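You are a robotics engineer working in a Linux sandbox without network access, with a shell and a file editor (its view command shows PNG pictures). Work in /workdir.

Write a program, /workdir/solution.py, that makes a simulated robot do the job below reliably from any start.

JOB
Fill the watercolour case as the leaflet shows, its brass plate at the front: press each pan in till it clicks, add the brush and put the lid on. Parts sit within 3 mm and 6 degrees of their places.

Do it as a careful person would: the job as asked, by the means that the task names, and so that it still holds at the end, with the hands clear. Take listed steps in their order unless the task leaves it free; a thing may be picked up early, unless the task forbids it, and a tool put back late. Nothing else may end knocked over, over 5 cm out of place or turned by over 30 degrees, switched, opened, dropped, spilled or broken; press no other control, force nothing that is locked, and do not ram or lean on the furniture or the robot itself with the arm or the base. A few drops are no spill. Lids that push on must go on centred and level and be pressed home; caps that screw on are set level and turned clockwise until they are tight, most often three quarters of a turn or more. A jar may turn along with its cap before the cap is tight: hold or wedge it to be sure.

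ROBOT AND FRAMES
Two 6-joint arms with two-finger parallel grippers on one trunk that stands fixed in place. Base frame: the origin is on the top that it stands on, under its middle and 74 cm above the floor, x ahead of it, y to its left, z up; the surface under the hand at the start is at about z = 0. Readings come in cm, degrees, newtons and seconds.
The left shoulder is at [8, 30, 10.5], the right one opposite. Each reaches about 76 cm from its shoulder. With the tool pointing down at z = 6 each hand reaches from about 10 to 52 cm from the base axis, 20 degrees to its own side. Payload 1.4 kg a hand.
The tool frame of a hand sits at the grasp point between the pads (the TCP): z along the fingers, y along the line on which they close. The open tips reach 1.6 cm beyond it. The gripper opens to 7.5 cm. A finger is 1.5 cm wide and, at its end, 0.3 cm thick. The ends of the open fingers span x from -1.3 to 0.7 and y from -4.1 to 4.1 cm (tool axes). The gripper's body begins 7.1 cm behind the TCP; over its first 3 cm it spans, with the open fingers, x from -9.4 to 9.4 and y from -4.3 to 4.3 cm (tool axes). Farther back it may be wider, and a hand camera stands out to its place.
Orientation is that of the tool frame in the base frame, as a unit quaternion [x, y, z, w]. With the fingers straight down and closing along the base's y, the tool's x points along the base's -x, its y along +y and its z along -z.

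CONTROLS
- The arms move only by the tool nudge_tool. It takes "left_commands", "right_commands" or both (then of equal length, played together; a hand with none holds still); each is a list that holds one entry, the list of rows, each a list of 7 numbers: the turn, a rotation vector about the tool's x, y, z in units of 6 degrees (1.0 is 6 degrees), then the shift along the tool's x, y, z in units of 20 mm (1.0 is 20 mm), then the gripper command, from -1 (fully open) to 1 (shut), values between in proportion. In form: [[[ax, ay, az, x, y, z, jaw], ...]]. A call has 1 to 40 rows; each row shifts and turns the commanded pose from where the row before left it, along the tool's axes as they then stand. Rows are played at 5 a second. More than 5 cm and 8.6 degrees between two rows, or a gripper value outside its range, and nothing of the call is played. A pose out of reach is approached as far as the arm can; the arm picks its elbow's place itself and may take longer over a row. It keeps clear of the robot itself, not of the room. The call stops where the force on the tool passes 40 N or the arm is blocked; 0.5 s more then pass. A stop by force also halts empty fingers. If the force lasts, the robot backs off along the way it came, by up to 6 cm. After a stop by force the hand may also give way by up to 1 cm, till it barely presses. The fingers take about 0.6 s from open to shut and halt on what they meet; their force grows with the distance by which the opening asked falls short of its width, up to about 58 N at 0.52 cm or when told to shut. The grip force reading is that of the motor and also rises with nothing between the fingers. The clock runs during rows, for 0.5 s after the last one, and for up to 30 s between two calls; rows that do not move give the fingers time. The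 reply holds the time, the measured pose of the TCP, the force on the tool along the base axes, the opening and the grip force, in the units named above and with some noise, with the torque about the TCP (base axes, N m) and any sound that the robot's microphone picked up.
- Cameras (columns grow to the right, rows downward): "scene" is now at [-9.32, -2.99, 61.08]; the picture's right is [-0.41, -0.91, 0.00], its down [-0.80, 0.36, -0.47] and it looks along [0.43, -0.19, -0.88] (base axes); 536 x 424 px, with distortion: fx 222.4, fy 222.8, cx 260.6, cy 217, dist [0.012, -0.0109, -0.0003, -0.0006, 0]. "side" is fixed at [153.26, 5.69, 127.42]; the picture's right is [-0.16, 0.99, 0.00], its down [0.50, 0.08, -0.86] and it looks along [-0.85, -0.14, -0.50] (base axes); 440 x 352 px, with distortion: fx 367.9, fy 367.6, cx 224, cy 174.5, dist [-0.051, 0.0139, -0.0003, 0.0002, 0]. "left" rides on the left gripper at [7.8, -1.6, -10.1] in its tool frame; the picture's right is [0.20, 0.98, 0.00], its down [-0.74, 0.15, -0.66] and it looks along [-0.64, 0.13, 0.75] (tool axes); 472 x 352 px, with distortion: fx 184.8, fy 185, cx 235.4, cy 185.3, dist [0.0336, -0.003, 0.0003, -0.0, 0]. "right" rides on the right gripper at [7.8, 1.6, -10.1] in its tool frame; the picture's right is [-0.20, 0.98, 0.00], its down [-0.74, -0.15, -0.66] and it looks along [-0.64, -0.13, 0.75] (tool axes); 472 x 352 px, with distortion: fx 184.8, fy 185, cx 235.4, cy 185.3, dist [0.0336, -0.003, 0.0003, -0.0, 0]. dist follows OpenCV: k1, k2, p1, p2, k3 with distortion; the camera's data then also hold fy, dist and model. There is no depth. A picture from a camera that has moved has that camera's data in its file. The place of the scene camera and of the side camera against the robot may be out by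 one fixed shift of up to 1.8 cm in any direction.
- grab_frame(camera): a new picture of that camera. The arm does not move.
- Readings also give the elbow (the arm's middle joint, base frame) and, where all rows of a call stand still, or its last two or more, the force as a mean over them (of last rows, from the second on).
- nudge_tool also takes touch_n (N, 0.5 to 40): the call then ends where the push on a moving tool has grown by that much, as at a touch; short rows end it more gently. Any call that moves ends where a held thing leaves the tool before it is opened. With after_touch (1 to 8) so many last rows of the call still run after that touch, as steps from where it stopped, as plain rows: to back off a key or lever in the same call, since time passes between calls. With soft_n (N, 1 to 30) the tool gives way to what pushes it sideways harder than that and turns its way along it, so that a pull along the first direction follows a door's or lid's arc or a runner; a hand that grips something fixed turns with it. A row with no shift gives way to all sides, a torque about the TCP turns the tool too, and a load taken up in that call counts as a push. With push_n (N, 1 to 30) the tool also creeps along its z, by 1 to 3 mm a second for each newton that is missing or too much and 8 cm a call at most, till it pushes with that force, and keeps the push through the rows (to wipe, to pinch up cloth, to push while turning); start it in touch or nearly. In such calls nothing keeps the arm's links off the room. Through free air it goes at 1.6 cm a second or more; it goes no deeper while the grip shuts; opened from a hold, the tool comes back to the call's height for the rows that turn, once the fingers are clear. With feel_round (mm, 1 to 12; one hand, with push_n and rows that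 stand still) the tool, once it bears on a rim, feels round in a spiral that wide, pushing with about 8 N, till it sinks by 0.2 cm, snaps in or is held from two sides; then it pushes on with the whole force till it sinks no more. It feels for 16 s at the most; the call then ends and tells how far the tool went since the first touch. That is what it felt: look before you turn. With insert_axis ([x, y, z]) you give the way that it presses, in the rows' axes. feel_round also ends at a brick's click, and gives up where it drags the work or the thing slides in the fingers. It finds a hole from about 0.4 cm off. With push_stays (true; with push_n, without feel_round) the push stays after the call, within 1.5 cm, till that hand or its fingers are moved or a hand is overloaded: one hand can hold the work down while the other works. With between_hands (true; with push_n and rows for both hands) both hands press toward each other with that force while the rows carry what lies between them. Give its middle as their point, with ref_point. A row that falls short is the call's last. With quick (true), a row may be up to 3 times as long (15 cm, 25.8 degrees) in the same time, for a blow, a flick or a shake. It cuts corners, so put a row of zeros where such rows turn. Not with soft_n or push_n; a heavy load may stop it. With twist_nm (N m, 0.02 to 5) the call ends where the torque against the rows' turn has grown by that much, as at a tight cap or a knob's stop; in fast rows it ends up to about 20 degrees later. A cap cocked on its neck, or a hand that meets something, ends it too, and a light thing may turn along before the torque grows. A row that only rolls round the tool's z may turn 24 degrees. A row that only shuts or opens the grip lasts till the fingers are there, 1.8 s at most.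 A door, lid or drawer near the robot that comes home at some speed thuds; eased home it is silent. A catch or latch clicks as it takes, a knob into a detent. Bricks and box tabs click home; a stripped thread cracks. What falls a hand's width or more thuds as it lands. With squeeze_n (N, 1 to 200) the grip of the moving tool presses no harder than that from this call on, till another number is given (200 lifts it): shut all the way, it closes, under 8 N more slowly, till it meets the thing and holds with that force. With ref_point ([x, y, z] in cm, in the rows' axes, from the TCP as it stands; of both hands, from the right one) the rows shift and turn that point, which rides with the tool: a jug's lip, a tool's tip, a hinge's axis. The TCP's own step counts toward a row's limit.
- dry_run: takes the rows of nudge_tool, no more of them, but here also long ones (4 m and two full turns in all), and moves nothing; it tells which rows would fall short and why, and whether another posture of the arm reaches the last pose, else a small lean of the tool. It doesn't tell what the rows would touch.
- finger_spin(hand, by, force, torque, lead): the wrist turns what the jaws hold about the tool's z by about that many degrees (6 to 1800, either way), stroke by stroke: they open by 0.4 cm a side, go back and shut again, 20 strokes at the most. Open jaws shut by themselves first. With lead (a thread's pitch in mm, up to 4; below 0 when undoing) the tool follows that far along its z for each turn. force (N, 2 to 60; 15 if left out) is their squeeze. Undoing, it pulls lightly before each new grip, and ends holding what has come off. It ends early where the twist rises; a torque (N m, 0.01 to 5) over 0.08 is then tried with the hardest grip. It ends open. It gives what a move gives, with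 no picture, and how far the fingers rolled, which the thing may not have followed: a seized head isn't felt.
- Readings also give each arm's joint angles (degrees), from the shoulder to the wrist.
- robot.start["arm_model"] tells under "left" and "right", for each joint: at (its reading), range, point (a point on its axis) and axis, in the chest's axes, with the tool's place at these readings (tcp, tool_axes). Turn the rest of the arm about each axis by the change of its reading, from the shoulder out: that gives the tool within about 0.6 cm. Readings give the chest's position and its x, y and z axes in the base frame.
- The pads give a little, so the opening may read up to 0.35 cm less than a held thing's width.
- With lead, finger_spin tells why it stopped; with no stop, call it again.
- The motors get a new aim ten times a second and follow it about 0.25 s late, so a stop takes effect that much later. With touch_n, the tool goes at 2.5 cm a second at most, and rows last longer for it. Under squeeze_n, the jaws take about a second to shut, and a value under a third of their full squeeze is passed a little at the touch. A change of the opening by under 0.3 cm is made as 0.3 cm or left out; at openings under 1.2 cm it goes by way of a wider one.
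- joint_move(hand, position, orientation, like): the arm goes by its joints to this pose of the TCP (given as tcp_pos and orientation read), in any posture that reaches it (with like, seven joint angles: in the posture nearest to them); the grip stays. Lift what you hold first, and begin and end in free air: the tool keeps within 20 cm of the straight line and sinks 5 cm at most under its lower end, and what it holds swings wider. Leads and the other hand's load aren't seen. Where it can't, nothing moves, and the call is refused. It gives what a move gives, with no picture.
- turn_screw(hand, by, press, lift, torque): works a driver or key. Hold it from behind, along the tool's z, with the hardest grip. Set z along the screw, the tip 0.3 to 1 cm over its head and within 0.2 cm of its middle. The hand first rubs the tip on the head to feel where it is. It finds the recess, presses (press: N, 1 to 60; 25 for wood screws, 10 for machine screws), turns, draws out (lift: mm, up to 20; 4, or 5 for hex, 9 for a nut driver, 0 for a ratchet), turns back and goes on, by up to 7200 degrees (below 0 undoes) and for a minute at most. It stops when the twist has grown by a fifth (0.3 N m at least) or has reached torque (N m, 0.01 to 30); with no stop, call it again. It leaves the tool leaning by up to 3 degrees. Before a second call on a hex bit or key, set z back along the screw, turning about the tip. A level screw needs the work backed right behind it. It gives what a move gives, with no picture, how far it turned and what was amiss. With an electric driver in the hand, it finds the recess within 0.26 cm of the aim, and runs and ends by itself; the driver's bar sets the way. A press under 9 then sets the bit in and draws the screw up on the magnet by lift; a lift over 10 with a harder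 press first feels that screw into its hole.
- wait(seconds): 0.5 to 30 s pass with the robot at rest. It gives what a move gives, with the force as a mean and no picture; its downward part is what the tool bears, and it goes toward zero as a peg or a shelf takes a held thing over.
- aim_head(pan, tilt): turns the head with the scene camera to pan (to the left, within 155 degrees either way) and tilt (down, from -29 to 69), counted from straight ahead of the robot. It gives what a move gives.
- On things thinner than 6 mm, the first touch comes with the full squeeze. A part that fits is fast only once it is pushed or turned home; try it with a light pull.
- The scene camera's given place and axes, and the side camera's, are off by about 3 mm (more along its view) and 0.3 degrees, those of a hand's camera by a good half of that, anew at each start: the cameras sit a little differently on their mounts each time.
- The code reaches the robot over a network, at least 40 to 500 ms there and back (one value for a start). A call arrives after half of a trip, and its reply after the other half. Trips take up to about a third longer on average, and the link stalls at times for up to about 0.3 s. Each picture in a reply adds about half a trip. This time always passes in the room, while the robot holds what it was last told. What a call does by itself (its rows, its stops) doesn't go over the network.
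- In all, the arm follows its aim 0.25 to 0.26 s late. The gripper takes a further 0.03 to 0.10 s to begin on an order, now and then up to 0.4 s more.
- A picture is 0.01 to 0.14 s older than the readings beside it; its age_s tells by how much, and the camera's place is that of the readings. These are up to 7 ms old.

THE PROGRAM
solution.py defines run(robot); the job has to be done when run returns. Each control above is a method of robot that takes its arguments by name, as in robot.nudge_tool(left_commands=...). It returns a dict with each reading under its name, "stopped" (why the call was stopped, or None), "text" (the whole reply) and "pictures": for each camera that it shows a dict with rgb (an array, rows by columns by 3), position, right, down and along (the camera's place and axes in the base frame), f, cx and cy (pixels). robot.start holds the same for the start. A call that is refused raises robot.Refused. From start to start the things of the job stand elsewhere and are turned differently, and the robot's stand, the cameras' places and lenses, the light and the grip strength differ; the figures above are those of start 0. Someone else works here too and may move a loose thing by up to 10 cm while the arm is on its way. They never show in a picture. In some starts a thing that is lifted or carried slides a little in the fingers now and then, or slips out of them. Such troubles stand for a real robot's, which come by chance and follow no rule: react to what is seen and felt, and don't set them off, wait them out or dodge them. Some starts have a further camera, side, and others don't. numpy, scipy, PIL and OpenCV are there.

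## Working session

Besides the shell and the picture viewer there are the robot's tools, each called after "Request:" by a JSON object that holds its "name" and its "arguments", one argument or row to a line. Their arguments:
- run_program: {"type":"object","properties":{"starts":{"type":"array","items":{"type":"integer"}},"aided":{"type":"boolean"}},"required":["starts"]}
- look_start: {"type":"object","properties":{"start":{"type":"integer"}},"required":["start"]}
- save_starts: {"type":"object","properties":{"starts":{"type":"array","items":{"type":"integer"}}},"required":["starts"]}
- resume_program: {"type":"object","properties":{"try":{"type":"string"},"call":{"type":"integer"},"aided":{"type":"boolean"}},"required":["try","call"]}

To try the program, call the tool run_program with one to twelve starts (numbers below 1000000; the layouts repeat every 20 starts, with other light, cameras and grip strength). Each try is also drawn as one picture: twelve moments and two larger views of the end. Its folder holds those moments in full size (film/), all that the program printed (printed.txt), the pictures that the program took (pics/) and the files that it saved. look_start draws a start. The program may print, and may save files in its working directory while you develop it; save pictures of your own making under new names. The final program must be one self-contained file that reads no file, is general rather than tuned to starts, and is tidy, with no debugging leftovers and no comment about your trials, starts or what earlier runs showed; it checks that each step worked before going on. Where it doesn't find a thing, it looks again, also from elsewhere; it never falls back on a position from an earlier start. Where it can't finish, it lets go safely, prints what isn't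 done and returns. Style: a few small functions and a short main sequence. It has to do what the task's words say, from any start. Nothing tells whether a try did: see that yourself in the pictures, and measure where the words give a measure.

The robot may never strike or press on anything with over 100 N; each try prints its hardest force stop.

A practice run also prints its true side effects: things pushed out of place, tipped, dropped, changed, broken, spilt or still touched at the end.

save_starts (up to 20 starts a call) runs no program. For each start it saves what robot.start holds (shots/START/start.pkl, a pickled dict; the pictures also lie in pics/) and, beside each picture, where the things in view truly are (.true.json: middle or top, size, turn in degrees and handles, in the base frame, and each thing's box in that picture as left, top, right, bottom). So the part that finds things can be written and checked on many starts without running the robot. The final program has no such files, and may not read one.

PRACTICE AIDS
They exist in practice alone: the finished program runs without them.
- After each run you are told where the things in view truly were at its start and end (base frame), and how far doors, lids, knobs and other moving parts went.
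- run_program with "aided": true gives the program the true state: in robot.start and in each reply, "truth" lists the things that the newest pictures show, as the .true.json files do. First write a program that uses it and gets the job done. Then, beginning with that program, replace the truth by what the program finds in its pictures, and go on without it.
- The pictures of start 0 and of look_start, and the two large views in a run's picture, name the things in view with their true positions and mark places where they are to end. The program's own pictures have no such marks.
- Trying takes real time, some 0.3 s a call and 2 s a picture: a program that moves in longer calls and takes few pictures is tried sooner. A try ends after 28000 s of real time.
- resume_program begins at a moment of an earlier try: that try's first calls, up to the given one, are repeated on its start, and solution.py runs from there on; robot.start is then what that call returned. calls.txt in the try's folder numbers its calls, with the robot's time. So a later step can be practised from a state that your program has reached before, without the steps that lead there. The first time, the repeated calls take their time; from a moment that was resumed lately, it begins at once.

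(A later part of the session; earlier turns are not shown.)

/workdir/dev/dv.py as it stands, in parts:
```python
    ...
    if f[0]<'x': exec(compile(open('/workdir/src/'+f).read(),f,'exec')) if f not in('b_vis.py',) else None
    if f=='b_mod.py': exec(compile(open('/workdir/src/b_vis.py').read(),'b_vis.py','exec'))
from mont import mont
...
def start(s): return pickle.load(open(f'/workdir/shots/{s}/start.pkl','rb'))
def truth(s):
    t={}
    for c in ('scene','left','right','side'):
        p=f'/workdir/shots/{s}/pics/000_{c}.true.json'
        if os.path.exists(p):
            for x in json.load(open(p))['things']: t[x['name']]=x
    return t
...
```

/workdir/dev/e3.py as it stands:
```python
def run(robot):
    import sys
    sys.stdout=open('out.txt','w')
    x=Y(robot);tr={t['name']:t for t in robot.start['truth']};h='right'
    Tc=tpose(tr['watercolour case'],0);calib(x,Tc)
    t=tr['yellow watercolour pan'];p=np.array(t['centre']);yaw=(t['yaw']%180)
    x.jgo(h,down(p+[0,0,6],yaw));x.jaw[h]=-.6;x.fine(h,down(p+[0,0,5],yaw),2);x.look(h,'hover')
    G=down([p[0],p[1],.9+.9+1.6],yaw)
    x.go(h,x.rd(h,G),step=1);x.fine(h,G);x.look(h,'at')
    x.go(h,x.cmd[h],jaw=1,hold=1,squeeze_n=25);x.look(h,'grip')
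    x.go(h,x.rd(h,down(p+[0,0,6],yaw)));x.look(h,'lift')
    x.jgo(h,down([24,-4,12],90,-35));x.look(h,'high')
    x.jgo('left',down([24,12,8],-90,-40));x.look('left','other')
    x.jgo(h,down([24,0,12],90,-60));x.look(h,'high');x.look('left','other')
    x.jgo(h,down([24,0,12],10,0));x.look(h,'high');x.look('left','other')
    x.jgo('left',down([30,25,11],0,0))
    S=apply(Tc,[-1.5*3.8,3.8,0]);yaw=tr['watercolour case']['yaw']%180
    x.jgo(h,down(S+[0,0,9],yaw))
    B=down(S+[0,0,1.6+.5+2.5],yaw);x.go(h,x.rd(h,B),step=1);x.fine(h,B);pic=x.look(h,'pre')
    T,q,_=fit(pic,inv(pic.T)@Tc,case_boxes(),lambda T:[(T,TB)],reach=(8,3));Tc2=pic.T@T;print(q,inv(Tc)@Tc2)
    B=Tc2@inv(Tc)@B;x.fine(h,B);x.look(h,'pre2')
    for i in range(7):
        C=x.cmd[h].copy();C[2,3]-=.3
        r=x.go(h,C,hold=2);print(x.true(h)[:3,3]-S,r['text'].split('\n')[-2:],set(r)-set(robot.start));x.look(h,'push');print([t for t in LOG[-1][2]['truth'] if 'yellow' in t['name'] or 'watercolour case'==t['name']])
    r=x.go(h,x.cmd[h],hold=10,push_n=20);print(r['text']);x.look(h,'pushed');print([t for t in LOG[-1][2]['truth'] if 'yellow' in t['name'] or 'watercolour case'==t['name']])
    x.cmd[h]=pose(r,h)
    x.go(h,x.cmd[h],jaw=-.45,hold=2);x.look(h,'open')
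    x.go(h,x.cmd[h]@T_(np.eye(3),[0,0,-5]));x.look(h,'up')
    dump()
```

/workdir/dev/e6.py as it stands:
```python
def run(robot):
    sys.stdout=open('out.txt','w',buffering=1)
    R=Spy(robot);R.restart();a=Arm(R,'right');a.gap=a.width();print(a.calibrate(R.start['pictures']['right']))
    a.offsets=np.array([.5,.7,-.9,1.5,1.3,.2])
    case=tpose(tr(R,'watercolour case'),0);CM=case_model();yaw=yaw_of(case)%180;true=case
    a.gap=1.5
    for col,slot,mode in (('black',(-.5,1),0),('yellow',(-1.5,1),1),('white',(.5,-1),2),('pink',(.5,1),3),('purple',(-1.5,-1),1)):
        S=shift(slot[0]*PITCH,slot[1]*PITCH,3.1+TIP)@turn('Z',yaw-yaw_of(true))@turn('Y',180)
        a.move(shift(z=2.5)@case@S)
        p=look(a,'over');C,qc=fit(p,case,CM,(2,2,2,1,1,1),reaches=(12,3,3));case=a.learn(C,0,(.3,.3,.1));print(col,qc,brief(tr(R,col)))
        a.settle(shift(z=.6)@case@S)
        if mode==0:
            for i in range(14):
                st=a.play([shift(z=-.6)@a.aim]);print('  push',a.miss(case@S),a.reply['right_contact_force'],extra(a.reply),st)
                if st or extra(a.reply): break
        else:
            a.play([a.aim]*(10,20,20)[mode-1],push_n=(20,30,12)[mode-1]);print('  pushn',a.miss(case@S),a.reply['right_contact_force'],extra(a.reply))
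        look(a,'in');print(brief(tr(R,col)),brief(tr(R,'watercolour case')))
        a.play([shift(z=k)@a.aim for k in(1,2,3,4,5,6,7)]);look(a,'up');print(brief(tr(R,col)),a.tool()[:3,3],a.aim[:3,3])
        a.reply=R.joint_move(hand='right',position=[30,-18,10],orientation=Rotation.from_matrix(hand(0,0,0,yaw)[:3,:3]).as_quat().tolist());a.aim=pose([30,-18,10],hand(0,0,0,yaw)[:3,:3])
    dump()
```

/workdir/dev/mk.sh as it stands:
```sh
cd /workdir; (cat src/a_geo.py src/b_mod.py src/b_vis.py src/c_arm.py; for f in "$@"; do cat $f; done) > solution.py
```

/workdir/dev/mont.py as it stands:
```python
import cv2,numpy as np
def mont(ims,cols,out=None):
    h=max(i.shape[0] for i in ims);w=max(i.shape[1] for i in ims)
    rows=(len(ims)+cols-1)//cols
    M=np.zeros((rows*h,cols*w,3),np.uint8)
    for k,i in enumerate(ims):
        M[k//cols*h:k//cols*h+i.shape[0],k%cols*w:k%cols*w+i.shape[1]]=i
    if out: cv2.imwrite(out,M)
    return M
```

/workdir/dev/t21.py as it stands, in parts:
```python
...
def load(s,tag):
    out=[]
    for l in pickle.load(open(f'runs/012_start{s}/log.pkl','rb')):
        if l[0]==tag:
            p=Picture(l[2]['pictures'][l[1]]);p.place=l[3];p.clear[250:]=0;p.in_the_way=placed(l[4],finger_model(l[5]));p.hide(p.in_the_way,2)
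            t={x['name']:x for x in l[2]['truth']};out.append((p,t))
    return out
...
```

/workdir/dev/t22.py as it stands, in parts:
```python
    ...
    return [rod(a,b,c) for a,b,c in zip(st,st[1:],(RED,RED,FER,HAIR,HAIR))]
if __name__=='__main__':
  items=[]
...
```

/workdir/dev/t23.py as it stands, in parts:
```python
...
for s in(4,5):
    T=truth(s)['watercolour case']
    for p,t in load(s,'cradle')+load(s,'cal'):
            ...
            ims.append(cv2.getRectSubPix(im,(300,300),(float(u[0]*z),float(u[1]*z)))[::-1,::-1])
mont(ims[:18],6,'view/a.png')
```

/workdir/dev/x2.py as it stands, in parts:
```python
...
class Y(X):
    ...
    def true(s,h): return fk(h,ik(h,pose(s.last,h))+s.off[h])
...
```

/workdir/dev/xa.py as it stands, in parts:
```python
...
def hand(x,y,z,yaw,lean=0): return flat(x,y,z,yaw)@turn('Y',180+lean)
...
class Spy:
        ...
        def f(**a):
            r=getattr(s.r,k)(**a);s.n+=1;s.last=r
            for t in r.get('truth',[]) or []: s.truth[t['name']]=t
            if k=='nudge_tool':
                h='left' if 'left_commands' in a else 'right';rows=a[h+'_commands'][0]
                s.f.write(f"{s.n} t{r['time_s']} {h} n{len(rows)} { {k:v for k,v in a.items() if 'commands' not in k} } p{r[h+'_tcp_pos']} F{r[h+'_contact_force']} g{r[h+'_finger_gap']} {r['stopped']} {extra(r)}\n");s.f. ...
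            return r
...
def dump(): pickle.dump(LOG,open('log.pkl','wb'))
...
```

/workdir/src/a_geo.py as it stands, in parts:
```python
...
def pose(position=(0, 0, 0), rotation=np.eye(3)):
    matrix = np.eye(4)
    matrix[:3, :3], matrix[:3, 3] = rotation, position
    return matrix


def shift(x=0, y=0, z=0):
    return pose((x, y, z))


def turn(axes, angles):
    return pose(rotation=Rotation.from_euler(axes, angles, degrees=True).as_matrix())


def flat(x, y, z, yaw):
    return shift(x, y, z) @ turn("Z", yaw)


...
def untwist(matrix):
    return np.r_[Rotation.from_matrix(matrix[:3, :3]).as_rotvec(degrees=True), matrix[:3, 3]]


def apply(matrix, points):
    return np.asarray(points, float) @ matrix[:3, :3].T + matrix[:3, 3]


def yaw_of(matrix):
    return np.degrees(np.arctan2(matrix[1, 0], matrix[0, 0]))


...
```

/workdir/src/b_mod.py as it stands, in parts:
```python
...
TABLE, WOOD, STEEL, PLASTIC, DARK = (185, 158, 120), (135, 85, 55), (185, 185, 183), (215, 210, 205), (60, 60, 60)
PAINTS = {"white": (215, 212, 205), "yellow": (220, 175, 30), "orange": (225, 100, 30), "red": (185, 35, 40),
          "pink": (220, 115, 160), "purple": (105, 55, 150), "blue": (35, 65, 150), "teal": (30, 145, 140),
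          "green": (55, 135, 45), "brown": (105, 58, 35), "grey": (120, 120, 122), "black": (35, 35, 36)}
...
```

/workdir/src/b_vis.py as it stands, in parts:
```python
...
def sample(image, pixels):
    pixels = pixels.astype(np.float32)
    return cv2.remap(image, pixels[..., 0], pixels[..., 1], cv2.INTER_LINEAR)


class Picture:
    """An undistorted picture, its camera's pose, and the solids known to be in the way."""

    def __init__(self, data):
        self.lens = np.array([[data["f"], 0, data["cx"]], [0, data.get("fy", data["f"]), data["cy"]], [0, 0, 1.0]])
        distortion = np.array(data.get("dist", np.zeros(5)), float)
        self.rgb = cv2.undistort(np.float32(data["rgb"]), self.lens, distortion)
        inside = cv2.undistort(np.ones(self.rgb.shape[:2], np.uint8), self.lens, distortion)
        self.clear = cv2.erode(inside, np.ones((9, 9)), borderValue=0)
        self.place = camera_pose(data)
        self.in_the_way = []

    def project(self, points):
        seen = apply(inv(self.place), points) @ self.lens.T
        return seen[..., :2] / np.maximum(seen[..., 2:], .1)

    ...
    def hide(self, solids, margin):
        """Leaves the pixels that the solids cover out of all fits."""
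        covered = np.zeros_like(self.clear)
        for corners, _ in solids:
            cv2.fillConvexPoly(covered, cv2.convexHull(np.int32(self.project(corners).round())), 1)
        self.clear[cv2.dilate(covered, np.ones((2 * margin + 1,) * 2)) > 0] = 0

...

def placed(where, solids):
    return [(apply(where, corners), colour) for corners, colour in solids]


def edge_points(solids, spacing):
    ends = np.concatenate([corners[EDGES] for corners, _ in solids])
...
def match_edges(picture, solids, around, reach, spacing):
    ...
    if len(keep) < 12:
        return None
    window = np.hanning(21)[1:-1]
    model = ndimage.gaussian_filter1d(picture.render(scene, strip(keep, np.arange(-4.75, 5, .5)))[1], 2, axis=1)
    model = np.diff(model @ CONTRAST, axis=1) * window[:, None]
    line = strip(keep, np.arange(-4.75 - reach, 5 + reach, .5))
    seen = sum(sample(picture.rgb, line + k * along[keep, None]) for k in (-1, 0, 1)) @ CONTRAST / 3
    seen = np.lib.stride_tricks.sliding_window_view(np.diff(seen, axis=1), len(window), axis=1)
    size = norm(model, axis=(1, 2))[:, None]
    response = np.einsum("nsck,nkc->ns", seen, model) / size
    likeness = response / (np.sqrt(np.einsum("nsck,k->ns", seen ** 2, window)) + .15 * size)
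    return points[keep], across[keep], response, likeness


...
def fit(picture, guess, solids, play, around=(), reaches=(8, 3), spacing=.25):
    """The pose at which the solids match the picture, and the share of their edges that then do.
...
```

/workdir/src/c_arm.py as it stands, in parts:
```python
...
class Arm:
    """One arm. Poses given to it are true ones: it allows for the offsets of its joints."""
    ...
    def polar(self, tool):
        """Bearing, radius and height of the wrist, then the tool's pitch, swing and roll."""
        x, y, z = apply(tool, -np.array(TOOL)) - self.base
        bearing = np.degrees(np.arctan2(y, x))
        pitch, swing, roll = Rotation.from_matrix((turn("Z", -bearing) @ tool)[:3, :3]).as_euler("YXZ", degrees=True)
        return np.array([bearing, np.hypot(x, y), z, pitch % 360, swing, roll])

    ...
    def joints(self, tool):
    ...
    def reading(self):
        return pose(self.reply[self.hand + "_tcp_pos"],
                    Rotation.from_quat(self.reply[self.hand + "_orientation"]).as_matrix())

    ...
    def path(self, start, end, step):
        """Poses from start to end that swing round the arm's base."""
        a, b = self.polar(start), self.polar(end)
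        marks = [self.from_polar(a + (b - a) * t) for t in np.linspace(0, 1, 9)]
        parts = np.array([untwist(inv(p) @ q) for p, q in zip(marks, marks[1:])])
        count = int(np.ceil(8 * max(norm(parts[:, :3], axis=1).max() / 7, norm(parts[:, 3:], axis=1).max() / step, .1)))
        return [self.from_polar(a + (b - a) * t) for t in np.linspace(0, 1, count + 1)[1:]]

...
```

```bash
cd /workdir; cat > dev/t24.py <<'E'
from dv import *
ims=[];F={c:[] for c in PAINTS}
for s in range(40):
    st=start(s);d=st['pictures']['scene'];p=Picture(d);T=truth(s)
    X,Y=np.meshgrid(np.arange(60,0,-1/3),np.arange(40,-75,-1/3),indexing='ij');P=np.dstack([X,Y,X*0+2.8])
    top=sample(p.rgb,p.project(P))
    if s in range(20,40): 
        im=np.uint8(np.clip(top[...,::-1],0,255)).copy();cv2.putText(im,str(s),(5,20),0,.7,(0,255,255),2);ims.append(im)
    med=np.median(top[(X>12)&(X<45)&(Y>-55)&(Y<25)],0)
    th={x['name']:x for x in json.load(open(f'shots/{s}/pics/000_scene.true.json'))['things']}
    for c in PAINTS:
        t=th.get(c+' watercolour pan')
        if t:
            b=t['box'];u,v=(b[0]+b[2])/2,(b[1]+b[3])/2-1.5
            F[c].append(cv2.getRectSubPix(np.float32(d['rgb']),(4,4),(u,v)).mean((0,1))/med*TABLE)
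    if s%4==0: print(s,med,np.log(med[0]/med[1]).round(2),np.log(med[1]/med[2]).round(2),d['position'],st['head pan, tilt'])
for c in F:
    A=np.array(F[c]);L=np.log(A+20);f=np.c_[L[:,0]-L[:,1],L[:,1]-L[:,2],L.mean(1)];print(c,len(A),np.median(A,0).round(),np.median(f,0),f.std(0))
mont(ims,5,'view/a.png')
E
python3 dev/t24.py
```

```text
0 [164.12 138.98 109.94] 0.17 0.23 [-9.32 -2.99 61.08] [-24.1, 61.7]
4 [161.16 135.55 104.2 ] 0.17 0.26 [-8.48 -2.73 61.73] [-19.9, 56.8]
8 [119.15  99.68  75.94] 0.18 0.27 [-8.15 -3.14 62.24] [-21.8, 53.3]
12 [148.48 123.61  93.06] 0.18 0.28 [-8.65 -3.33 61.8 ] [-24.4, 56.3]
16 [161.93 137.93 110.23] 0.16 0.22 [-10.31  -2.99  60.37] [-27.6, 67.6]
20 [129.91 110.59  87.14] 0.16 0.24 [-8.19 -3.2  62.21] [-22.3, 53.5]
24 [136.84 118.92  96.34] 0.14 0.21 [-8.86 -2.17 61.2 ] [-16.9, 60.7]
28 [128.86 109.05  88.59] 0.17 0.21 [-8.45 -4.56 62.68] [-31.2, 50.4]
32 [145.66 117.3   89.76] 0.22 0.27 [-8.96 -3.85 61.75] [-28.7, 56.7]
36 [139.74 122.26  98.38] 0.13 0.22 [-8.61 -3.06 61.72] [-22.5, 56.9]
white 40 [250. 240. 219.] [0.03 0.09 5.55] [0.01 0.01 0.04]
yellow 40 [246. 203.  60.] [0.18 1.02 5.12] [0.01 0.04 0.04]
orange 40 [237. 123.  53.] [0.6  0.67 4.93] [0.02 0.04 0.07]
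red 40 [189.  50.  50.] [1.08 0.   4.61] [0.06 0.01 0.04]
pink 40 [266. 161. 188.] [ 0.46 -0.14  5.4 ] [0.02 0.01 0.05]
purple 40 [124.  85. 158.] [ 0.32 -0.54  4.93] [0.01 0.02 0.06]
blue 40 [ 61.  89. 156.] [-0.29 -0.48  4.75] [0.02 0.02 0.04]
teal 40 [ 55. 151. 139.] [-0.83  0.07  4.86] [0.07 0.01 0.05]
green 40 [ 90. 160.  64.] [-0.49  0.76  4.77] [0.02 0.03 0.05]
brown 40 [119.  76.  52.] [0.38 0.3  4.59] [0.02 0.03 0.08]
grey 40 [140. 137. 129.] [0.01 0.05 5.05] [0.01 0.01 0.04]
black 40 [55. 53. 50.] [0.02 0.04 4.29] [0.01 0.01 0.05]
```

View /workdir/view/a.png

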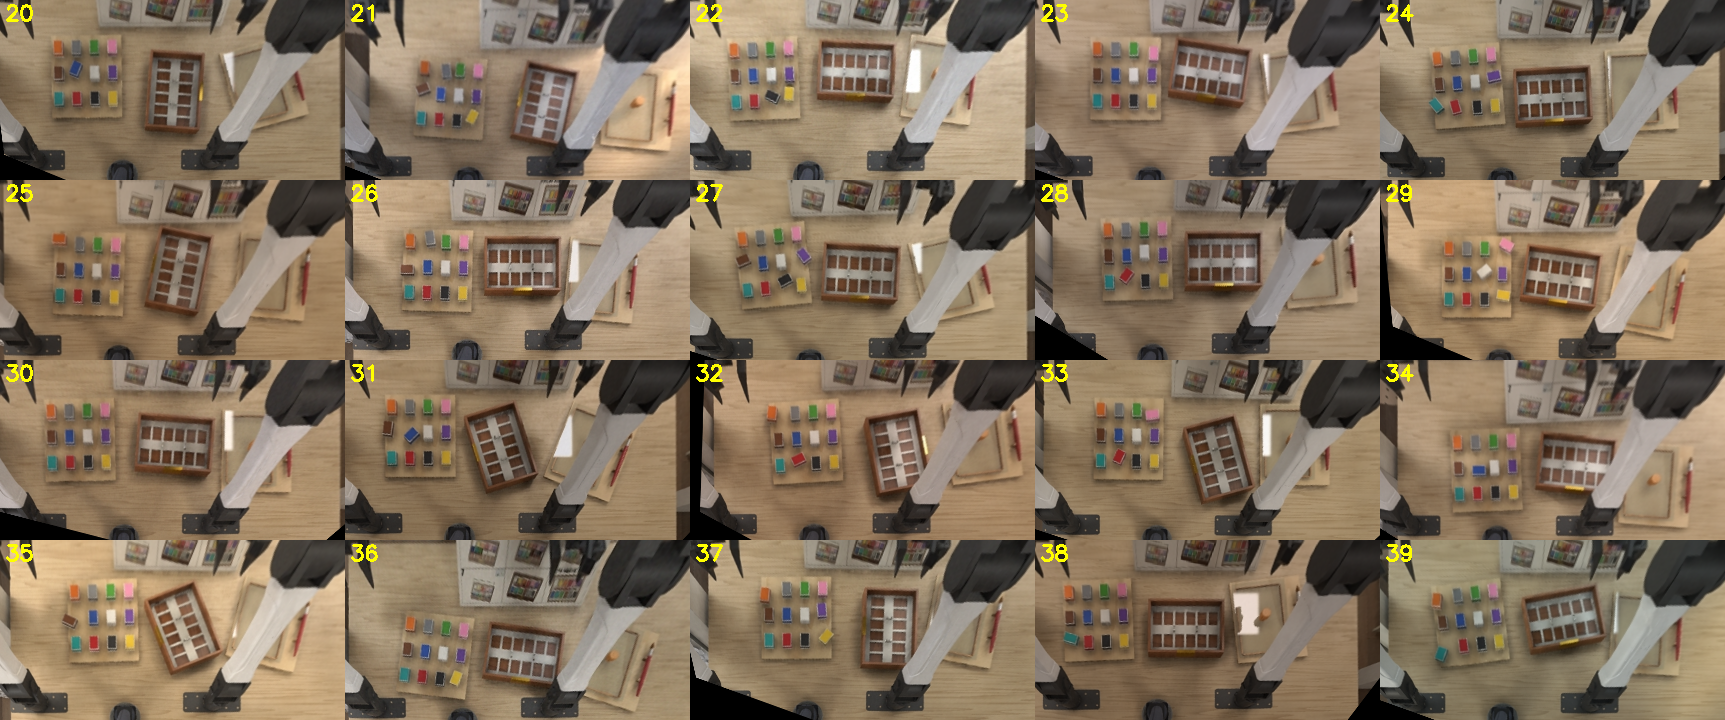

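```bash
cd /workdir; cat > src/b_mod.py <<'E'
# ---------------------------------------------------------------- what the things look like

DEBUG = []
TABLE, WOOD, STEEL, PLASTIC, DARK = (185, 158, 120), (135, 85, 55), (190, 188, 183), (225, 218, 205), (60, 60, 60)
BRASS, BEECH, LACQUER, HAIR = (170, 135, 30), (200, 125, 65), (155, 42, 45), (110, 70, 35)
PAINTS = {"white": (245, 236, 216), "yellow": (246, 203, 55), "orange": (237, 120, 48), "red": (189, 46, 46),
          "pink": (255, 152, 180), "purple": (122, 80, 158), "blue": (56, 85, 156), "teal": (48, 151, 139),
          "green": (85, 160, 60), "brown": (117, 73, 48), "grey": (138, 135, 127), "black": (50, 48, 46)}
PAN_WIDTH, PAN_LENGTH, PAN_HEIGHT = 3.0, 4.4, 1.9
FLOOR, PLATE, CRADLE, WALL = 1.2, 1.7, 2.65, 3.8   # heights in the case; the brush's axis lies at CRADLE
PITCH = 3.8      # between the pockets of a row, and from the middle to each row
LIP = .5         # the lid reaches this far down into the case
BOARD, RESTS = .9, 2.2   # heights of the boards that the parts lie on, and of the brush's axis


def block(x, y, z, colour):
    return np.array(list(itertools.product(x, y, z)), float), colour


def both(half):
    return -half, half


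def placed(where, solids):
    return [(apply(where, corners), colour) for corners, colour in solids]


def frame(x, y, thickness, height, colour):
    return [solid for s in (-1, 1) for solid in (block(both(x), ((y - thickness) * s, y * s), (0, height), colour),
                                                 block(((x - thickness) * s, x * s), both(y), (0, height), colour))]


def pan_model(colour):
    x, y, paint = PAN_WIDTH / 2, PAN_LENGTH / 2, PAINTS[colour]
    return [block(both(x), both(y), (0, .8), PLASTIC), block(both(x), both(y), (.8, 1.73), paint),
            block(both(x), both(y), (1.73, 1.75), PLASTIC), block(both(x - .15), both(y - .15), (1.75, PAN_HEIGHT), paint)]


def case_model():
    """x runs along the case and y to its back, away from the brass plate."""
    level, x, y = (FLOOR + .1, PLATE), 1.54, 2.24
    solids = frame(12.5, 8.8, .78, WALL, WOOD)
    solids += [block(both(12.5), both(8.8), (0, level[0]), WOOD), block(both(11.7), both(PITCH - y), level, STEEL)]
    solids += [block((i * PITCH - PITCH / 2 + x, i * PITCH + PITCH / 2 - x), both(8), level, STEEL) for i in range(-2, 3)]
    for s in (-1, 1):
        solids += [block(both(11.72), ((PITCH + y) * s, 8.02 * s), level, STEEL),
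                   block(((2.5 * PITCH + x) * s, 11.72 * s), both(8.02), level, STEEL)]
    return solids


def lid_model():
    """What shows of the clear lid: its lip and its knob."""
    knob = [block(both(r), both(.414 * r), z, BEECH) for r, z in ((1, (.8, 2.05)), (1.4, (2.05, 3.5)))]
    return frame(11.65, 7.92, .42, LIP, BEECH) + [solid for k in range(4) for solid in placed(turn("Z", 45 * k), knob)]


def brush_model():
    """x points to the bristles."""
    radii = [(-9.5, .31), (-2.3, .55), (4.66, .5), (7.17, .36), (7.88, .45), (9.4, .05)]
    return [(np.array([(x, i * r, j * r * .4) for x, r in ends for i in (-1, 1) for j in (-1, 1)]), colour)
            for *ends, colour in zip(radii, radii[1:], (LACQUER, LACQUER, STEEL, HAIR, HAIR))]


def finger_model(gap):
    """The two fingertips, then the two roots, in the tool frame."""
    levels = [(1.47, -.48, .67, .26), (-1.6, -3.0, .71, .78), (-6.8, -5.2, 2.1, 2.0)]  # z, least x, most x, thickness
    return [(np.array([(level[i], side * (gap / 2 + j * level[3]), level[0])
                       for i in (1, 2) for j in (0, 1) for level in levels[k:k + 2]]), DARK)
            for k in (0, 1) for side in (-1, 1)]


E
python3 - <<'E'
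s=open('/workdir/src/b_vis.py').read()
s=s.replace('''def placed(where, solids):
    return [(apply(where, corners), colour) for corners, colour in solids]


''','')
s=s.replace('''class Picture:
    """An undistorted picture, its camera's pose, and the solids known to be in the way."""
''','''def tones(rgb):
    """Redness, yellowness and brightness, on a log scale."""
    return np.log(np.asarray(rgb, float) + 20) @ np.array([[1, -1, 0], [0, 1, -1], [1 / 3] * 3]).T


def alike(rgb, colour):
    wanted = tones(colour)
    spread = .06 + .16 * norm(wanted[:2])
    return np.exp(-np.square((tones(rgb) - wanted) / [spread, spread, .3]).sum(-1) / 2)


class Picture:
    """An undistorted picture with its colours balanced on the wooden top, and its camera's pose."""
''')
s=s.replace('''        inside = cv2''','''        for _ in range(3):
            coarse = self.rgb[::4, ::4].reshape(-1, 3)
            wooden = alike(coarse, TABLE)
            self.rgb *= TABLE / np.median(coarse[wooden >= np.quantile(wooden, .75)], axis=0)
        inside = cv2''')
open('/workdir/src/b_vis.py','w').write(s)
E
cat > src/b_zfind.py <<'E'
# ---------------------------------------------------------------- finding things

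CELL = 1 / 3   # of the views from above in which things are looked for


def patches(picture, colour, shape, centre, radius):
    """Where a level rectangle (length, width, border, height) of this colour may be: (score, pose), best first."""
    length, width, border, height = shape
    span = np.arange(-round(length / 2 / CELL) - 12, round(length / 2 / CELL) + 13) * CELL
    steps = np.arange(-radius + span[0], radius + span[-1], CELL)
    grid = np.dstack(np.meshgrid(centre[0] + steps, centre[1] + steps, height))
    pixels = picture.project(grid)
    valid = np.float64(sample(picture.clear, pixels))
    found = alike(sample(picture.rgb, pixels), colour) * valid
    yaws, scores = np.arange(0, 180, min(10, 100 / length)), []
    for yaw in yaws:
        own = abs(apply(turn("Z", -yaw), np.dstack(np.meshgrid(span, span, 0))))
        inside = np.minimum(length / 2 - own[..., 0], width / 2 - own[..., 1])
        inside = np.minimum(inside, border - inside)
        means = [cv2.filter2D(found, -1, mask / mask.sum()) / np.maximum(cv2.filter2D(valid, -1, mask / mask.sum()), .6)
                 for mask in (np.clip(inside / CELL + .5, 0, 1), (inside < -.4) & (inside > -1.4))]
        scores.append(means[0] - means[1])
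    best = np.max(scores, 0) * (norm(grid[..., :2] - centre[:2], axis=2) < radius)
    peaks = np.argwhere((best > .12) & (best == ndimage.maximum_filter(best, 9)))
    return sorted(((best[i, j], flat(*grid[i, j], yaws[np.argmax([score[i, j] for score in scores])])) for i, j in peaks),
                  key=lambda patch: -patch[0])


E
cat > dev/t25.py <<'E'
from dv import *
from multiprocessing import Pool
def one(s):
    st=start(s);p=Picture(st['pictures']['scene']);T=truth(s);out=[]
    t0=time.time();t=T['watercolour case'];c=patches(p,WOOD,(25.4,18,1.4,3),(28,-18),22)
    C,q=fit(p,c[0][1]@shift(z=-3),case_model(),(.5,.5,4,2,2,1),reaches=(6,3,3),spacing=.5)
    e=C[:3,3]-[*t['centre'][:2],0];ey=(yaw_of(C)-t['yaw']+90)%180-90
    G=flat(*C[:3,3],yaw_of(C)+180*((yaw_of(C)-t['yaw']+90)//180%2))
    br=[np.median(tones(sample(p.rgb,p.project(apply(G,np.dstack(np.meshgrid(np.linspace(-2,2,9),[k*8.3,k*8.6],3.8))))))@[-1,1,0]) for k in(-1,1)]
    msg=f'{s} case {[round(x[0],2) for x in c[:2]]} q{q:.2f} {e} {ey:.1f} brass {np.round(br,2)} t{time.time()-t0:.1f}'
    p.place[:3,3]-=e;G[:3,3]-=e
    p.hide(placed(G,case_model()),2);bad=[]
    for col in PAINTS:
        t=T[col+' watercolour pan'];c=patches(p,PAINTS[col],(4.1,2.7,9,2.8),(28,12),27)
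        d=norm(c[0][1][:2,3]-t['centre'][:2]) if c else 9;ey=(yaw_of(c[0][1])+90-t['yaw']+90)%180-90 if c else 0
        out.append((c[0][0] if c else 0,c[1][0] if len(c)>1 else 0,d,abs(ey)))
    return msg,out
if __name__=='__main__':
    R=Pool(2).map(one,range(40))
    for m,o in R: print(m)
    A=np.array([o for m,o in R])
    for k,c in enumerate(PAINTS): print(c,'min',A[:,k,0].min().round(2),'med',np.median(A[:,k,0]).round(2),'max2nd',A[:,k,1].max().round(2),'err',A[:,k,2].max().round(2),A[:,k,3].max().round())
E
OMP_NUM_THREADS=1 python3 dev/t25.py
```

```text
b_vis.py:117: RuntimeWarning: invalid value encountered in divide
b_vis.py:85: RuntimeWarning: invalid value encountered in cast
multiprocessing.pool.RemoteTraceback: 
"""
Traceback (most recent call last):
  File "/workdir/dev/t25.py", line 6, in one
    C,q=fit(p,c[0][1]@shift(z=-3),case_model(),(.5,.5,4,2,2,1),reaches=(6,3,3),spacing=.5)
        ~~~^^^^^^^^^^^^^^^^^^^^^^^^^^^^^^^^^^^^^^^^^^^^^^^^^^^^^^^^^^^^^^^^^^^^^^^^^^^^^^^
  File "b_vis.py", line 140, in fit
  File "b_vis.py", line 93, in match_edges
  File "b_vis.py", line 86, in edge_points
ValueError: repeats may not contain negative values.
"""

The above exception was the direct cause of the following exception:

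Traceback (most recent call last):
  File "/workdir/dev/t25.py", line 19, in <module>
    R=Pool(2).map(one,range(40))
ValueError: repeats may not contain negative values.
```

```bash
cd /workdir; sed -i 's/size = norm(model, axis=(1, 2))\[:, None\]/size = norm(model, axis=(1, 2))[:, None] + 1e-6/' src/b_vis.py; OMP_NUM_THREADS=1 python3 dev/t25.py | sed 's/np.float64//g'
```

```text
0 case [(0.34), (0.22)] q0.90 [ 0.46 -1.07  0.32] -0.3 brass [ 0.46 -0.02] t0.5
1 case [(0.28), (0.15)] q0.80 [ 1.55  0.45 -0.1 ] 0.1 brass [ 0.42 -0.03] t0.5
2 case [(0.27), (0.17)] q0.86 [ 1.63  0.34 -0.09] -0.4 brass [ 0.39 -0.03] t0.5
3 case [(0.24), (0.18)] q0.84 [ 1.81  0.73 -0.08] 0.3 brass [ 0.41 -0.03] t0.5
4 case [(0.35), (0.24)] q0.88 [-0.65  0.9  -0.06] -0.0 brass [ 0.46 -0.01] t0.5
5 case [(0.26), (0.17)] q0.85 [-0.12  1.33  0.51] 0.1 brass [ 0.42 -0.04] t0.5
6 case [(0.29), (0.23)] q0.87 [ 0.68 -0.17  0.12] 0.1 brass [ 0.45 -0.02] t0.5
7 case [(0.27), (0.18)] q0.91 [-0.02 -0.95  0.14] -0.6 brass [ 0.43 -0.01] t0.5
8 case [(0.35), (0.2)] q0.84 [-0.88  0.25 -0.05] 0.2 brass [ 0.48 -0.02] t0.5
9 case [(0.28), (0.17)] q0.81 [ 0.53 -0.7   0.07] 0.2 brass [ 0.44 -0.02] t0.5
10 case [(0.3), (0.21)] q0.94 [-0.17  0.2   0.14] -0.1 brass [ 0.4  -0.01] t0.5
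11 case [(0.33), (0.22)] q0.91 [-0.6   0.06  0.07] 0.4 brass [0.42 0.01] t0.5
12 case [(0.35), (0.22)] q0.80 [-0.81  0.53 -0.28] 0.4 brass [ 0.32 -0.05] t0.5
13 case [(0.42), (0.3)] q0.91 [-0.85 -1.39 -0.47] -0.2 brass [ 0.42 -0.01] t0.5
14 case [(0.28), (0.21)] q0.71 [ 0.43 -1.59  0.93] 0.0 brass [ 0.44 -0.01] t0.5
15 case [(0.37), (0.26)] q0.94 [-0.58 -0.63 -0.47] -0.5 brass [ 0.46 -0.02] t0.5
16 case [(0.33), (0.19)] q0.86 [ 1.11 -0.   -0.73] -0.0 brass [0.51 0.01] t0.5
17 case [(0.34), (0.22)] q0.81 [1.24 0.21 0.32] 0.6 brass [ 0.46 -0.04] t0.5
18 case [(0.31), (0.23)] q0.91 [-0.49  1.35 -0.21] 0.3 brass [ 0.46 -0.03] t0.5
19 case [(0.32), (0.21)] q0.81 [ 1.84 -0.47  0.27] -0.3 brass [ 0.48 -0.03] t0.5
20 case [(0.36), (0.22)] q0.91 [ 1.75 -0.72  0.19] -0.0 brass [ 0.48 -0.04] t0.5
21 case [(0.28), (0.16)] q0.86 [-0.37 -1.26 -0.53] 0.1 brass [ 0.43 -0.02] t0.5
22 case [(0.26), (0.16)] q0.84 [1.47 0.4  0.25] -0.7 brass [ 0.41 -0.02] t0.5
23 case [(0.26), (0.2)] q0.87 [-0.41  1.59  0.34] 0.3 brass [ 0.39 -0.03] t0.5
24 case [(0.31), (0.21)] q0.91 [-0.87 -0.7   0.35] -0.1 brass [ 0.49 -0.01] t0.5
25 case [(0.25), (0.17)] q0.84 [-0.08  0.2   0.58] -0.0 brass [ 0.39 -0.05] t0.5
26 case [(0.3), (0.2)] q0.86 [ 1.82 -0.58 -0.14] -0.0 brass [ 0.47 -0.01] t0.5
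27 case [(0.29), (0.21)] q0.92 [-1.11  0.    0.09] -0.3 brass [ 0.47 -0.01] t0.5
28 case [(0.27), (0.16)] q0.84 [0.4  0.61 0.45] 0.2 brass [ 0.45 -0.02] t0.5
29 case [(0.36), (0.25)] q0.87 [-1.13 -0.25 -0.27] -0.0 brass [ 0.51 -0.01] t0.5
30 case [(0.34), (0.23)] q0.87 [ 0.29 -1.28  0.04] -0.3 brass [ 0.47 -0.03] t0.5
31 case [(0.29), (0.19)] q0.90 [0.63 1.84 0.35] 0.5 brass [ 0.51 -0.02] t0.5
32 case [(0.36), (0.24)] q0.74 [ 0.51 -1.18  0.3 ] 0.8 brass [ 0.2  -0.05] t0.5
33 case [(0.34), (0.23)] q0.83 [-0.15 -0.78 -0.27] -0.5 brass [ 0.48 -0.03] t0.5
34 case [(0.27), (0.2)] q0.72 [-0.19  0.88  0.03] 0.4 brass [ 0.42 -0.01] t0.5
35 case [(0.39), (0.28)] q0.90 [ 1.07 -1.64  0.02] -0.1 brass [ 0.42 -0.  ] t0.5
36 case [(0.27), (0.16)] q0.87 [-0.87  0.83 -0.26] 0.1 brass [0.48 0.01] t0.5
37 case [(0.34), (0.22)] q0.80 [1.34 0.65 0.05] 0.2 brass [ 0.48 -0.04] t0.5
38 case [(0.29), (0.2)] q0.92 [ 2.06 -0.42 -0.27] 0.5 brass [ 0.5  -0.03] t0.5
39 case [(0.44), (0.24)] q0.79 [ 0.69 -0.85 -0.28] -0.4 brass [ 0.46 -0.01] t0.5
white min 0.78 med 0.89 max2nd 0.59 err 0.5 5.0
yellow min 0.45 med 0.54 max2nd 0.0 err 0.4 11.0
orange min 0.33 med 0.56 max2nd 0.0 err 0.6 11.0
red min 0.31 med 0.58 max2nd 0.0 err 0.54 10.0
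pink min 0.58 med 0.72 max2nd 0.0 err 0.45 9.0
purple min 0.41 med 0.56 max2nd 0.0 err 0.42 10.0
blue min 0.4 med 0.55 max2nd 0.0 err 0.53 10.0
teal min 0.27 med 0.48 max2nd 0.0 err 0.58 10.0
green min 0.42 med 0.51 max2nd 0.0 err 0.38 12.0
brown min 0.4 med 0.61 max2nd 0.26 err 0.5 13.0
grey min 0.75 med 0.84 max2nd 0.62 err 0.8 7.0
black min 0.51 med 0.64 max2nd 0.61 err 0.73 10.0
```

```bash
cd /workdir; cat runs/*/trace.txt | grep -v '\[\]$' | sed 's/.* g[0-9.]* //' | sed 's/[0-9][0-9.]*/N/g' | sort | uniq -c | sort -rn | cut -c1-420 | head -20; grep -h "would meet" runs/*/*.txt | cut -c1-500 | head -3
```

```text
     21 None ['the left forearm leant on something, up to N N', 'hardest press of base, trunk or arm so far: N N', 'stops so far: N']
     20 None ['hardest press of base, trunk or arm so far: N N', 'stops so far: N']
     10 None ['the left forearm leant on something, up to N N', 'stops so far: N']
      7 None ['stops so far: N']
      2 stopped in row N (left hand): the arm was blocked (forearm on something outside); the commanded pose is now the measured one ['the left forearm leant on something, up to N N', 'hardest press of base, trunk or arm so far: N N', 'stops so far: N', 'stopped in row N (left hand): the arm was blocked (forearm on something outside); the commanded pose is now the measured one']
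      2 None ['the right tool went since the first touch: [N, N, -N]']
      2 None ['heard: snap']
      2 None ["right hand out of reach, approached as far as the arm can: row N (row N: the arm would meet the robot's body; short by N cm and N degrees)", 'stops so far: N']
      1 stopped in row N (right hand): the held thing left the tool; the commanded pose is now the measured one ['stopped in row N (right hand): the held thing left the tool; the commanded pose is now the measured one']
      1 stopped in row N (left hand): the arm was blocked (forearm on something outside); the commanded pose is now the measured one ['the left forearm leant on something, up to N N', 'stops so far: N', 'stopped in row N (left hand): the arm was blocked (forearm on something outside); the commanded pose is now the measured one']
      1 None ['the right tool went since the first touch: [N, -N, -N]']
      1 None ['the right tool went since the first touch: [-N, N, N]']
      1 None ['the right tool went since the first touch: [-N, N, -N]']
      1 None ['right hand out of reach, approached as far as the arm can: row N (row N: joint N at its end (N is at the shoulder); short by N cm and N degrees)', 'stops so far: N']
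10 t16.1 right n14 {} p[23.59, -31.18, 7.19] F[3.1, -0.1, 2.0] g7.5 None ["right hand out of reach, approached as far as the arm can: row 11 (row 11: the arm would meet the robot's body; short by 0.1 cm and 4.0 degrees)", 'stops so far: 1']
12 t17.1 right n4 {} p[23.62, -31.18, 7.19] F[2.3, -0.1, 1.5] g7.5 None ["right hand out of reach, approached as far as the arm can: row 1 (row 1: the arm would meet the robot's body; short by 1.7 cm and 6.0 degrees)", 'stops so far: 1']
```

```bash
cd /workdir; mv src/b_zfind.py src/b_w_find.py; cat > dev/e9.py <<'E'
def run(robot):
    sys.stdout=open('out.txt','w',buffering=1);a=Arm(robot,'right');rng=np.random.default_rng(0);out=[]
    for k in range(150):
        be=rng.uniform(-60,70);roll=rng.uniform(-105,105);lean=rng.uniform(-25,15);z=rng.uniform(3,10)
        at=lambda r: hand(6+r*np.cos(np.radians(be)),-30+r*np.sin(np.radians(be)),z,be-roll,lean)
        poses=a.path(a.reading(),at(30),12)[-18:]+[at(r) for r in np.arange(29,9,-1.)];rows=[];cur=a.reading()
        for p in poses:
            rows.append([*(untwist(inv(cur)@p)/[6,6,6,2,2,2]).tolist(),-1]);cur=p
        try: r=robot.dry_run(right_commands=[rows]);out.append((poses,r['text']))
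        except robot.Refused as e: print('refused',e)
        if k<3: print(len(rows),out[-1][1])
    pickle.dump(out,open('dry.pkl','wb'))
E
sh dev/mk.sh dev/xa.py dev/e9.py
```

```text
(no output)
```

Request:
{"name": "run_program", "arguments": {
  "starts": [2]
}}

```text
start 2: the program ran to its end; ended at 23 s after 150 calls; force stops 0; side effects: none; picture: runs/014_start2/film.png
truly, at the start (base frame, cm): watercolour case middle [35.0, -15.5, 1.9], turned -92.0 degrees; round watercolour brush middle [32.1, -54.5, 2.2], turned -97.0 degrees; clear case lid middle [33.8, -41.9, 2.7], turned -7.0 degrees; teal watercolour pan middle [24.8, 24.2, 1.9], turned -88.0 degrees; red watercolour pan middle [25.1, 18.2, 1.9], turned -88.0 degrees; black watercolour pan middle [26.7, 12.2, 1.9], turned 154.0 degrees; yellow watercolour pan middle [27.6, 6.7, 1.9], turned 86.0 degrees; brown watercolour pan middle [33.3, 24.5, 1.9], turned -88.0 degrees; blue watercolour pan middle [33.6, 18.5, 1.9], turned -88.0 degrees; white watercolour pan middle [33.8, 12.5, 1.9], turned -88.0 degrees; purple watercolour pan middle [34.1, 6.5, 1.9], turned -88.0 degrees; orange watercolour pan middle [41.8, 24.9, 1.9], turned -88.0 degrees; grey watercolour pan middle [42.1, 18.9, 1.9], turned -88.0 degrees; green watercolour pan middle [42.3, 12.9, 1.9], turned -88.0 degrees; pink watercolour pan middle [42.6, 6.9, 1.9], turned -88.0 degrees; paint pan board middle [33.7, 15.5, 0.5], turned -88.0 degrees
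truly, at the end (base frame, cm): watercolour case middle [35.0, -15.5, 1.9], turned -92.0 degrees; round watercolour brush middle [32.1, -54.5, 2.2], turned -97.0 degrees; clear case lid middle [33.8, -41.9, 2.7], turned -7.0 degrees; teal watercolour pan middle [24.8, 24.2, 1.9], turned -88.0 degrees; red watercolour pan middle [25.1, 18.2, 1.9], turned -88.0 degrees; black watercolour pan middle [26.7, 12.2, 1.9], turned 154.0 degrees; yellow watercolour pan middle [27.6, 6.7, 1.9], turned 86.0 degrees; brown watercolour pan middle [33.3, 24.5, 1.9], turned -88.0 degrees; blue watercolour pan middle [33.6, 18.5, 1.9], turned -88.0 degrees; white watercolour pan middle [33.8, 12.5, 1.9], turned -88.0 degrees; purple watercolour pan middle [34.1, 6.5, 1.9], turned -88.0 degrees; orange watercolour pan middle [41.8, 24.9, 1.9], turned -88.0 degrees; grey watercolour pan middle [42.1, 18.9, 1.9], turned -88.0 degrees; green watercolour pan middle [42.3, 12.9, 1.9], turned -88.0 degrees; pink watercolour pan middle [42.6, 6.9, 1.9], turned -88.0 degrees; paint pan board middle [33.7, 15.5, 0.5], turned -88.0 degrees
```

```bash
cd /workdir; cut -c1-700 runs/014_start2/out.txt | head -8; cat > dev/t26.py <<'E'
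from dv import *
import re
D=pickle.load(open('runs/014_start2/dry.pkl','rb'));st=start(2)
class R: start=st
a=Arm(R,'right');rows=[]
for poses,text in D:
    m=re.search(r'row (\d+): ([^;]*);',text)
    if not m: rows.append(('none',a.joints(poses[-1]),poses[-1]));continue
    k=int(m.group(1))-1;rows.append((m.group(2)[:32],a.joints(poses[k]),poses[k]))
for why in sorted({r[0] for r in rows}):
    A=[(np.r_[q[1:],norm(apply(T,[7.8,1.6,-10.1])[:2]-a.base[:2]),norm(T[:2,3]-a.base[:2]),T[2,3]]) for w,q,T in rows if w==why];A=np.array(A)
    print(why,len(A));print(A.min(0),A.max(0))
    if 'body' in why: print(A[np.argsort(-A[:,5])][:14].round(1))
E
python3 dev/t26.py
```

```text
31 right hand would fall short: row 29, 30, 31 (row 29: the arm would meet the robot's body; short by 1.1 cm and 0.0 degrees; no clear posture reaches the last pose from here)
26 right hand would fall short: row 25, 26 (row 25: the arm would meet the robot's body; short by 0.9 cm and 0.0 degrees; no clear posture reaches the last pose from here)
32 right hand would fall short: row 30, 31, 32 (row 30: the arm would meet the robot's body; short by 0.9 cm and 0.0 degrees; no clear posture reaches the last pose from here; it does with the tool turned by [-5.0, 29.0, 4.0] degrees about the base axes)
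none 25
[-54.88 127.99  62.81  -8.97 -38.6    3.15  10.     3.51] [-11.81 146.85  81.63  10.49  37.23   9.2   10.     9.87]
the arm would meet the robot's b 125
[ -51.26  131.5    45.26  -22.03 -106.25    2.26   10.      3.02] [ -6.79 152.57  85.16  24.35 102.82  17.7   17.     9.96]
```

```bash
cd /workdir; cat >> dev/t26.py <<'E'
print()
B=[(q[5],q[2],a.polar(T)[1],norm(T[:2,3]-a.base[:2]),T[2,3],a.polar(T)[3]-180,q[4],q[0],norm(apply(T,[7.8,1.6,-10.1])[:2]-a.base[:2])) for w,q,T in rows if w!='none']
B=np.array(B)
for lo in range(-110,110,20):
    S=B[(B[:,0]>=lo)&(B[:,0]<lo+20)]
    if len(S): print(lo,len(S),'elbow',S[:,1].min().round(),S[:,1].max().round(),'wrist r',S[:,2].min().round(1),S[:,2].max().round(1),'tcp r',S[:,3].min().round(1),S[:,3].max().round(1),'cam',S[:,8].min().round(1),S[:,8].max().round(1))
print(B[B[:,0]<-60][np.argsort(-B[B[:,0]<-60][:,3])].round(1)[:14])
for s in range(20):
    t=truth(s);c=t['watercolour case'];l=t.get('watercolour case leaflet');d=t.get('clear case lid');b=t.get('paint pan board')
    print(s,c['centre'][:2],c['yaw'],'leaf',l and (round(l['centre'][0]-9.65,1),l['centre'][1],l['yaw']),'lid',d and (d['centre'][:2],d['yaw']),'board',b and (b['centre'][:2],b['yaw']))
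E
python3 dev/t26.py | tail -47
```

```text
[ -51.26  131.5    45.26  -22.03 -106.25    2.26   10.      3.02] [ -6.79 152.57  85.16  24.35 102.82  17.7   17.     9.96]

-110 3 elbow 135.0 142.0 wrist r 11.2 12.1 tcp r 11.0 12.0 cam 15.4 15.5
-90 14 elbow 138.0 147.0 wrist r 11.2 14.5 tcp r 12.0 14.0 cam 11.0 16.1
-70 10 elbow 135.0 153.0 wrist r 10.5 17.8 tcp r 11.0 15.0 cam 8.0 14.9
-50 16 elbow 133.0 144.0 wrist r 9.5 16.1 tcp r 10.0 15.0 cam 5.5 10.3
-30 16 elbow 133.0 143.0 wrist r 13.7 19.9 tcp r 10.0 17.0 cam 2.3 7.8
-10 9 elbow 132.0 141.0 wrist r 13.1 20.5 tcp r 10.0 15.0 cam 3.1 7.3
10 10 elbow 139.0 150.0 wrist r 11.3 15.8 tcp r 10.0 16.0 cam 5.1 9.6
30 15 elbow 132.0 148.0 wrist r 8.4 18.9 tcp r 10.0 13.0 cam 7.6 14.6
50 21 elbow 135.0 149.0 wrist r 10.7 15.3 tcp r 10.0 13.0 cam 10.8 16.6
70 7 elbow 140.0 146.0 wrist r 12.0 13.2 tcp r 12.0 13.0 cam 15.3 17.3
90 4 elbow 137.0 148.0 wrist r 10.8 12.2 tcp r 11.0 12.0 cam 16.3 17.7
[[-66.1 143.6  16.4  15.    3.5   3.5   7.9  85.5  14.9]
 [-86.9 146.   13.7  14.    3.5  -1.2 -22.   50.1  14.6]
 [-75.1 144.8  14.3  14.    4.2   1.1   4.   74.2  15.2]
 [-73.  140.4  14.5  14.    5.8  -2.   -6.6  76.1  14.2]
 [-88.7 144.1  14.   14.    4.1  -0.3 -11.6  58.   16.1]
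 [-70.3 141.   12.2  13.    7.1  -7.1 -20.2 -15.6  11.2]
 [-78.  146.6  13.2  13.    3.5  -1.9  -9.1  21.3  14. ]
 [-84.  145.9  12.8  13.    4.3  -0.2  -1.8 -33.3  15.4]
 [-73.3 142.8  12.3  12.    6.6   1.5   5.1  61.7  13.7]
 [-77.  137.8  11.9  12.    9.    1.1   4.7  20.8  14.2]
 [-74.  138.7  11.2  12.    8.4  -6.  -21.5   1.2  11. ]
 [-98.4 138.6  12.1  12.    7.5   2.5 -16.9  53.1  15.4]
 [-73.4 146.5  12.5  12.    4.2  -1.   -3.5 -28.7  13.2]
 [-72.1 138.   12.1  12.    8.1  -4.2 -13.1  35.4  12. ]]
0 [27.8, -17.2] -4.0 leaf None lid ([30.9, -45.4], 15.0) board ([34.4, 12.3], -89.0)
1 [26.1, -25.3] 168.0 leaf (46.9, -24.9, -89.0) lid ([26.2, -55.6], -6.0) board None
2 [35.0, -15.5] -92.0 leaf None lid ([33.8, -41.9], -7.0) board ([33.7, 15.5], -88.0)
3 [36.3, -19.5] -99.0 leaf (52.0, -20.8, -88.0) lid ([31.8, -48.0], 8.0) board None
4 [28.8, -16.5] -87.0 leaf None lid ([32.1, -44.6], 3.0) board ([33.6, 12.0], -85.0)
5 [29.6, -19.4] 169.0 leaf (47.5, -20.3, -90.0) lid ([29.2, -48.9], -5.0) board None
6 [30.0, -18.3] -90.0 leaf (47.2, -15.6, -90.0) lid ([26.7, -43.4], -5.0) board None
7 [30.3, -16.6] -93.0 leaf None lid ([29.9, -45.4], 13.0) board ([34.2, 12.7], -85.0)
8 [32.6, -23.0] -90.0 leaf (50.9, -28.1, -91.0) lid ([32.4, -53.5], 5.0) board None
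9 [29.1, -19.9] -98.0 leaf (46.2, -19.4, -90.0) lid ([25.1, -48.6], -10.0) board None
10 [31.8, -16.6] -94.0 leaf None lid ([30.9, -42.5], -1.0) board ([34.6, 15.1], -89.0)
11 [30.4, -13.5] -163.0 leaf None lid ([31.2, -42.2], -22.0) board ([35.5, 13.5], -90.0)
12 [28.8, -27.9] 10.0 leaf (52.1, -23.5, -88.0) lid ([33.7, -54.6], 7.0) board None
13 [27.5, -20.3] -164.0 leaf (50.0, -25.8, -91.0) lid ([33.8, -44.4], 0.0) board None
14 [25.7, -26.0] -96.0 leaf (41.8, -23.4, -88.0) lid ([20.2, -51.3], -4.0) board None
15 [30.0, -19.2] -158.0 leaf (51.1, -17.5, -91.0) lid ([33.0, -46.6], -15.0) board None
16 [22.9, -20.1] -98.0 leaf (41.1, -20.0, -90.0) lid ([22.1, -49.2], -18.0) board None
17 [29.4, -26.9] 178.0 leaf None lid ([33.5, -50.3], -11.0) board ([34.2, 4.1], -90.0)
18 [29.1, -9.7] -91.0 leaf None lid ([32.7, -35.6], 6.0) board ([33.3, 20.3], -88.0)
19 [33.4, -20.2] -79.0 leaf None lid ([30.1, -46.3], -4.0) board ([33.4, 11.1], -83.0)
```

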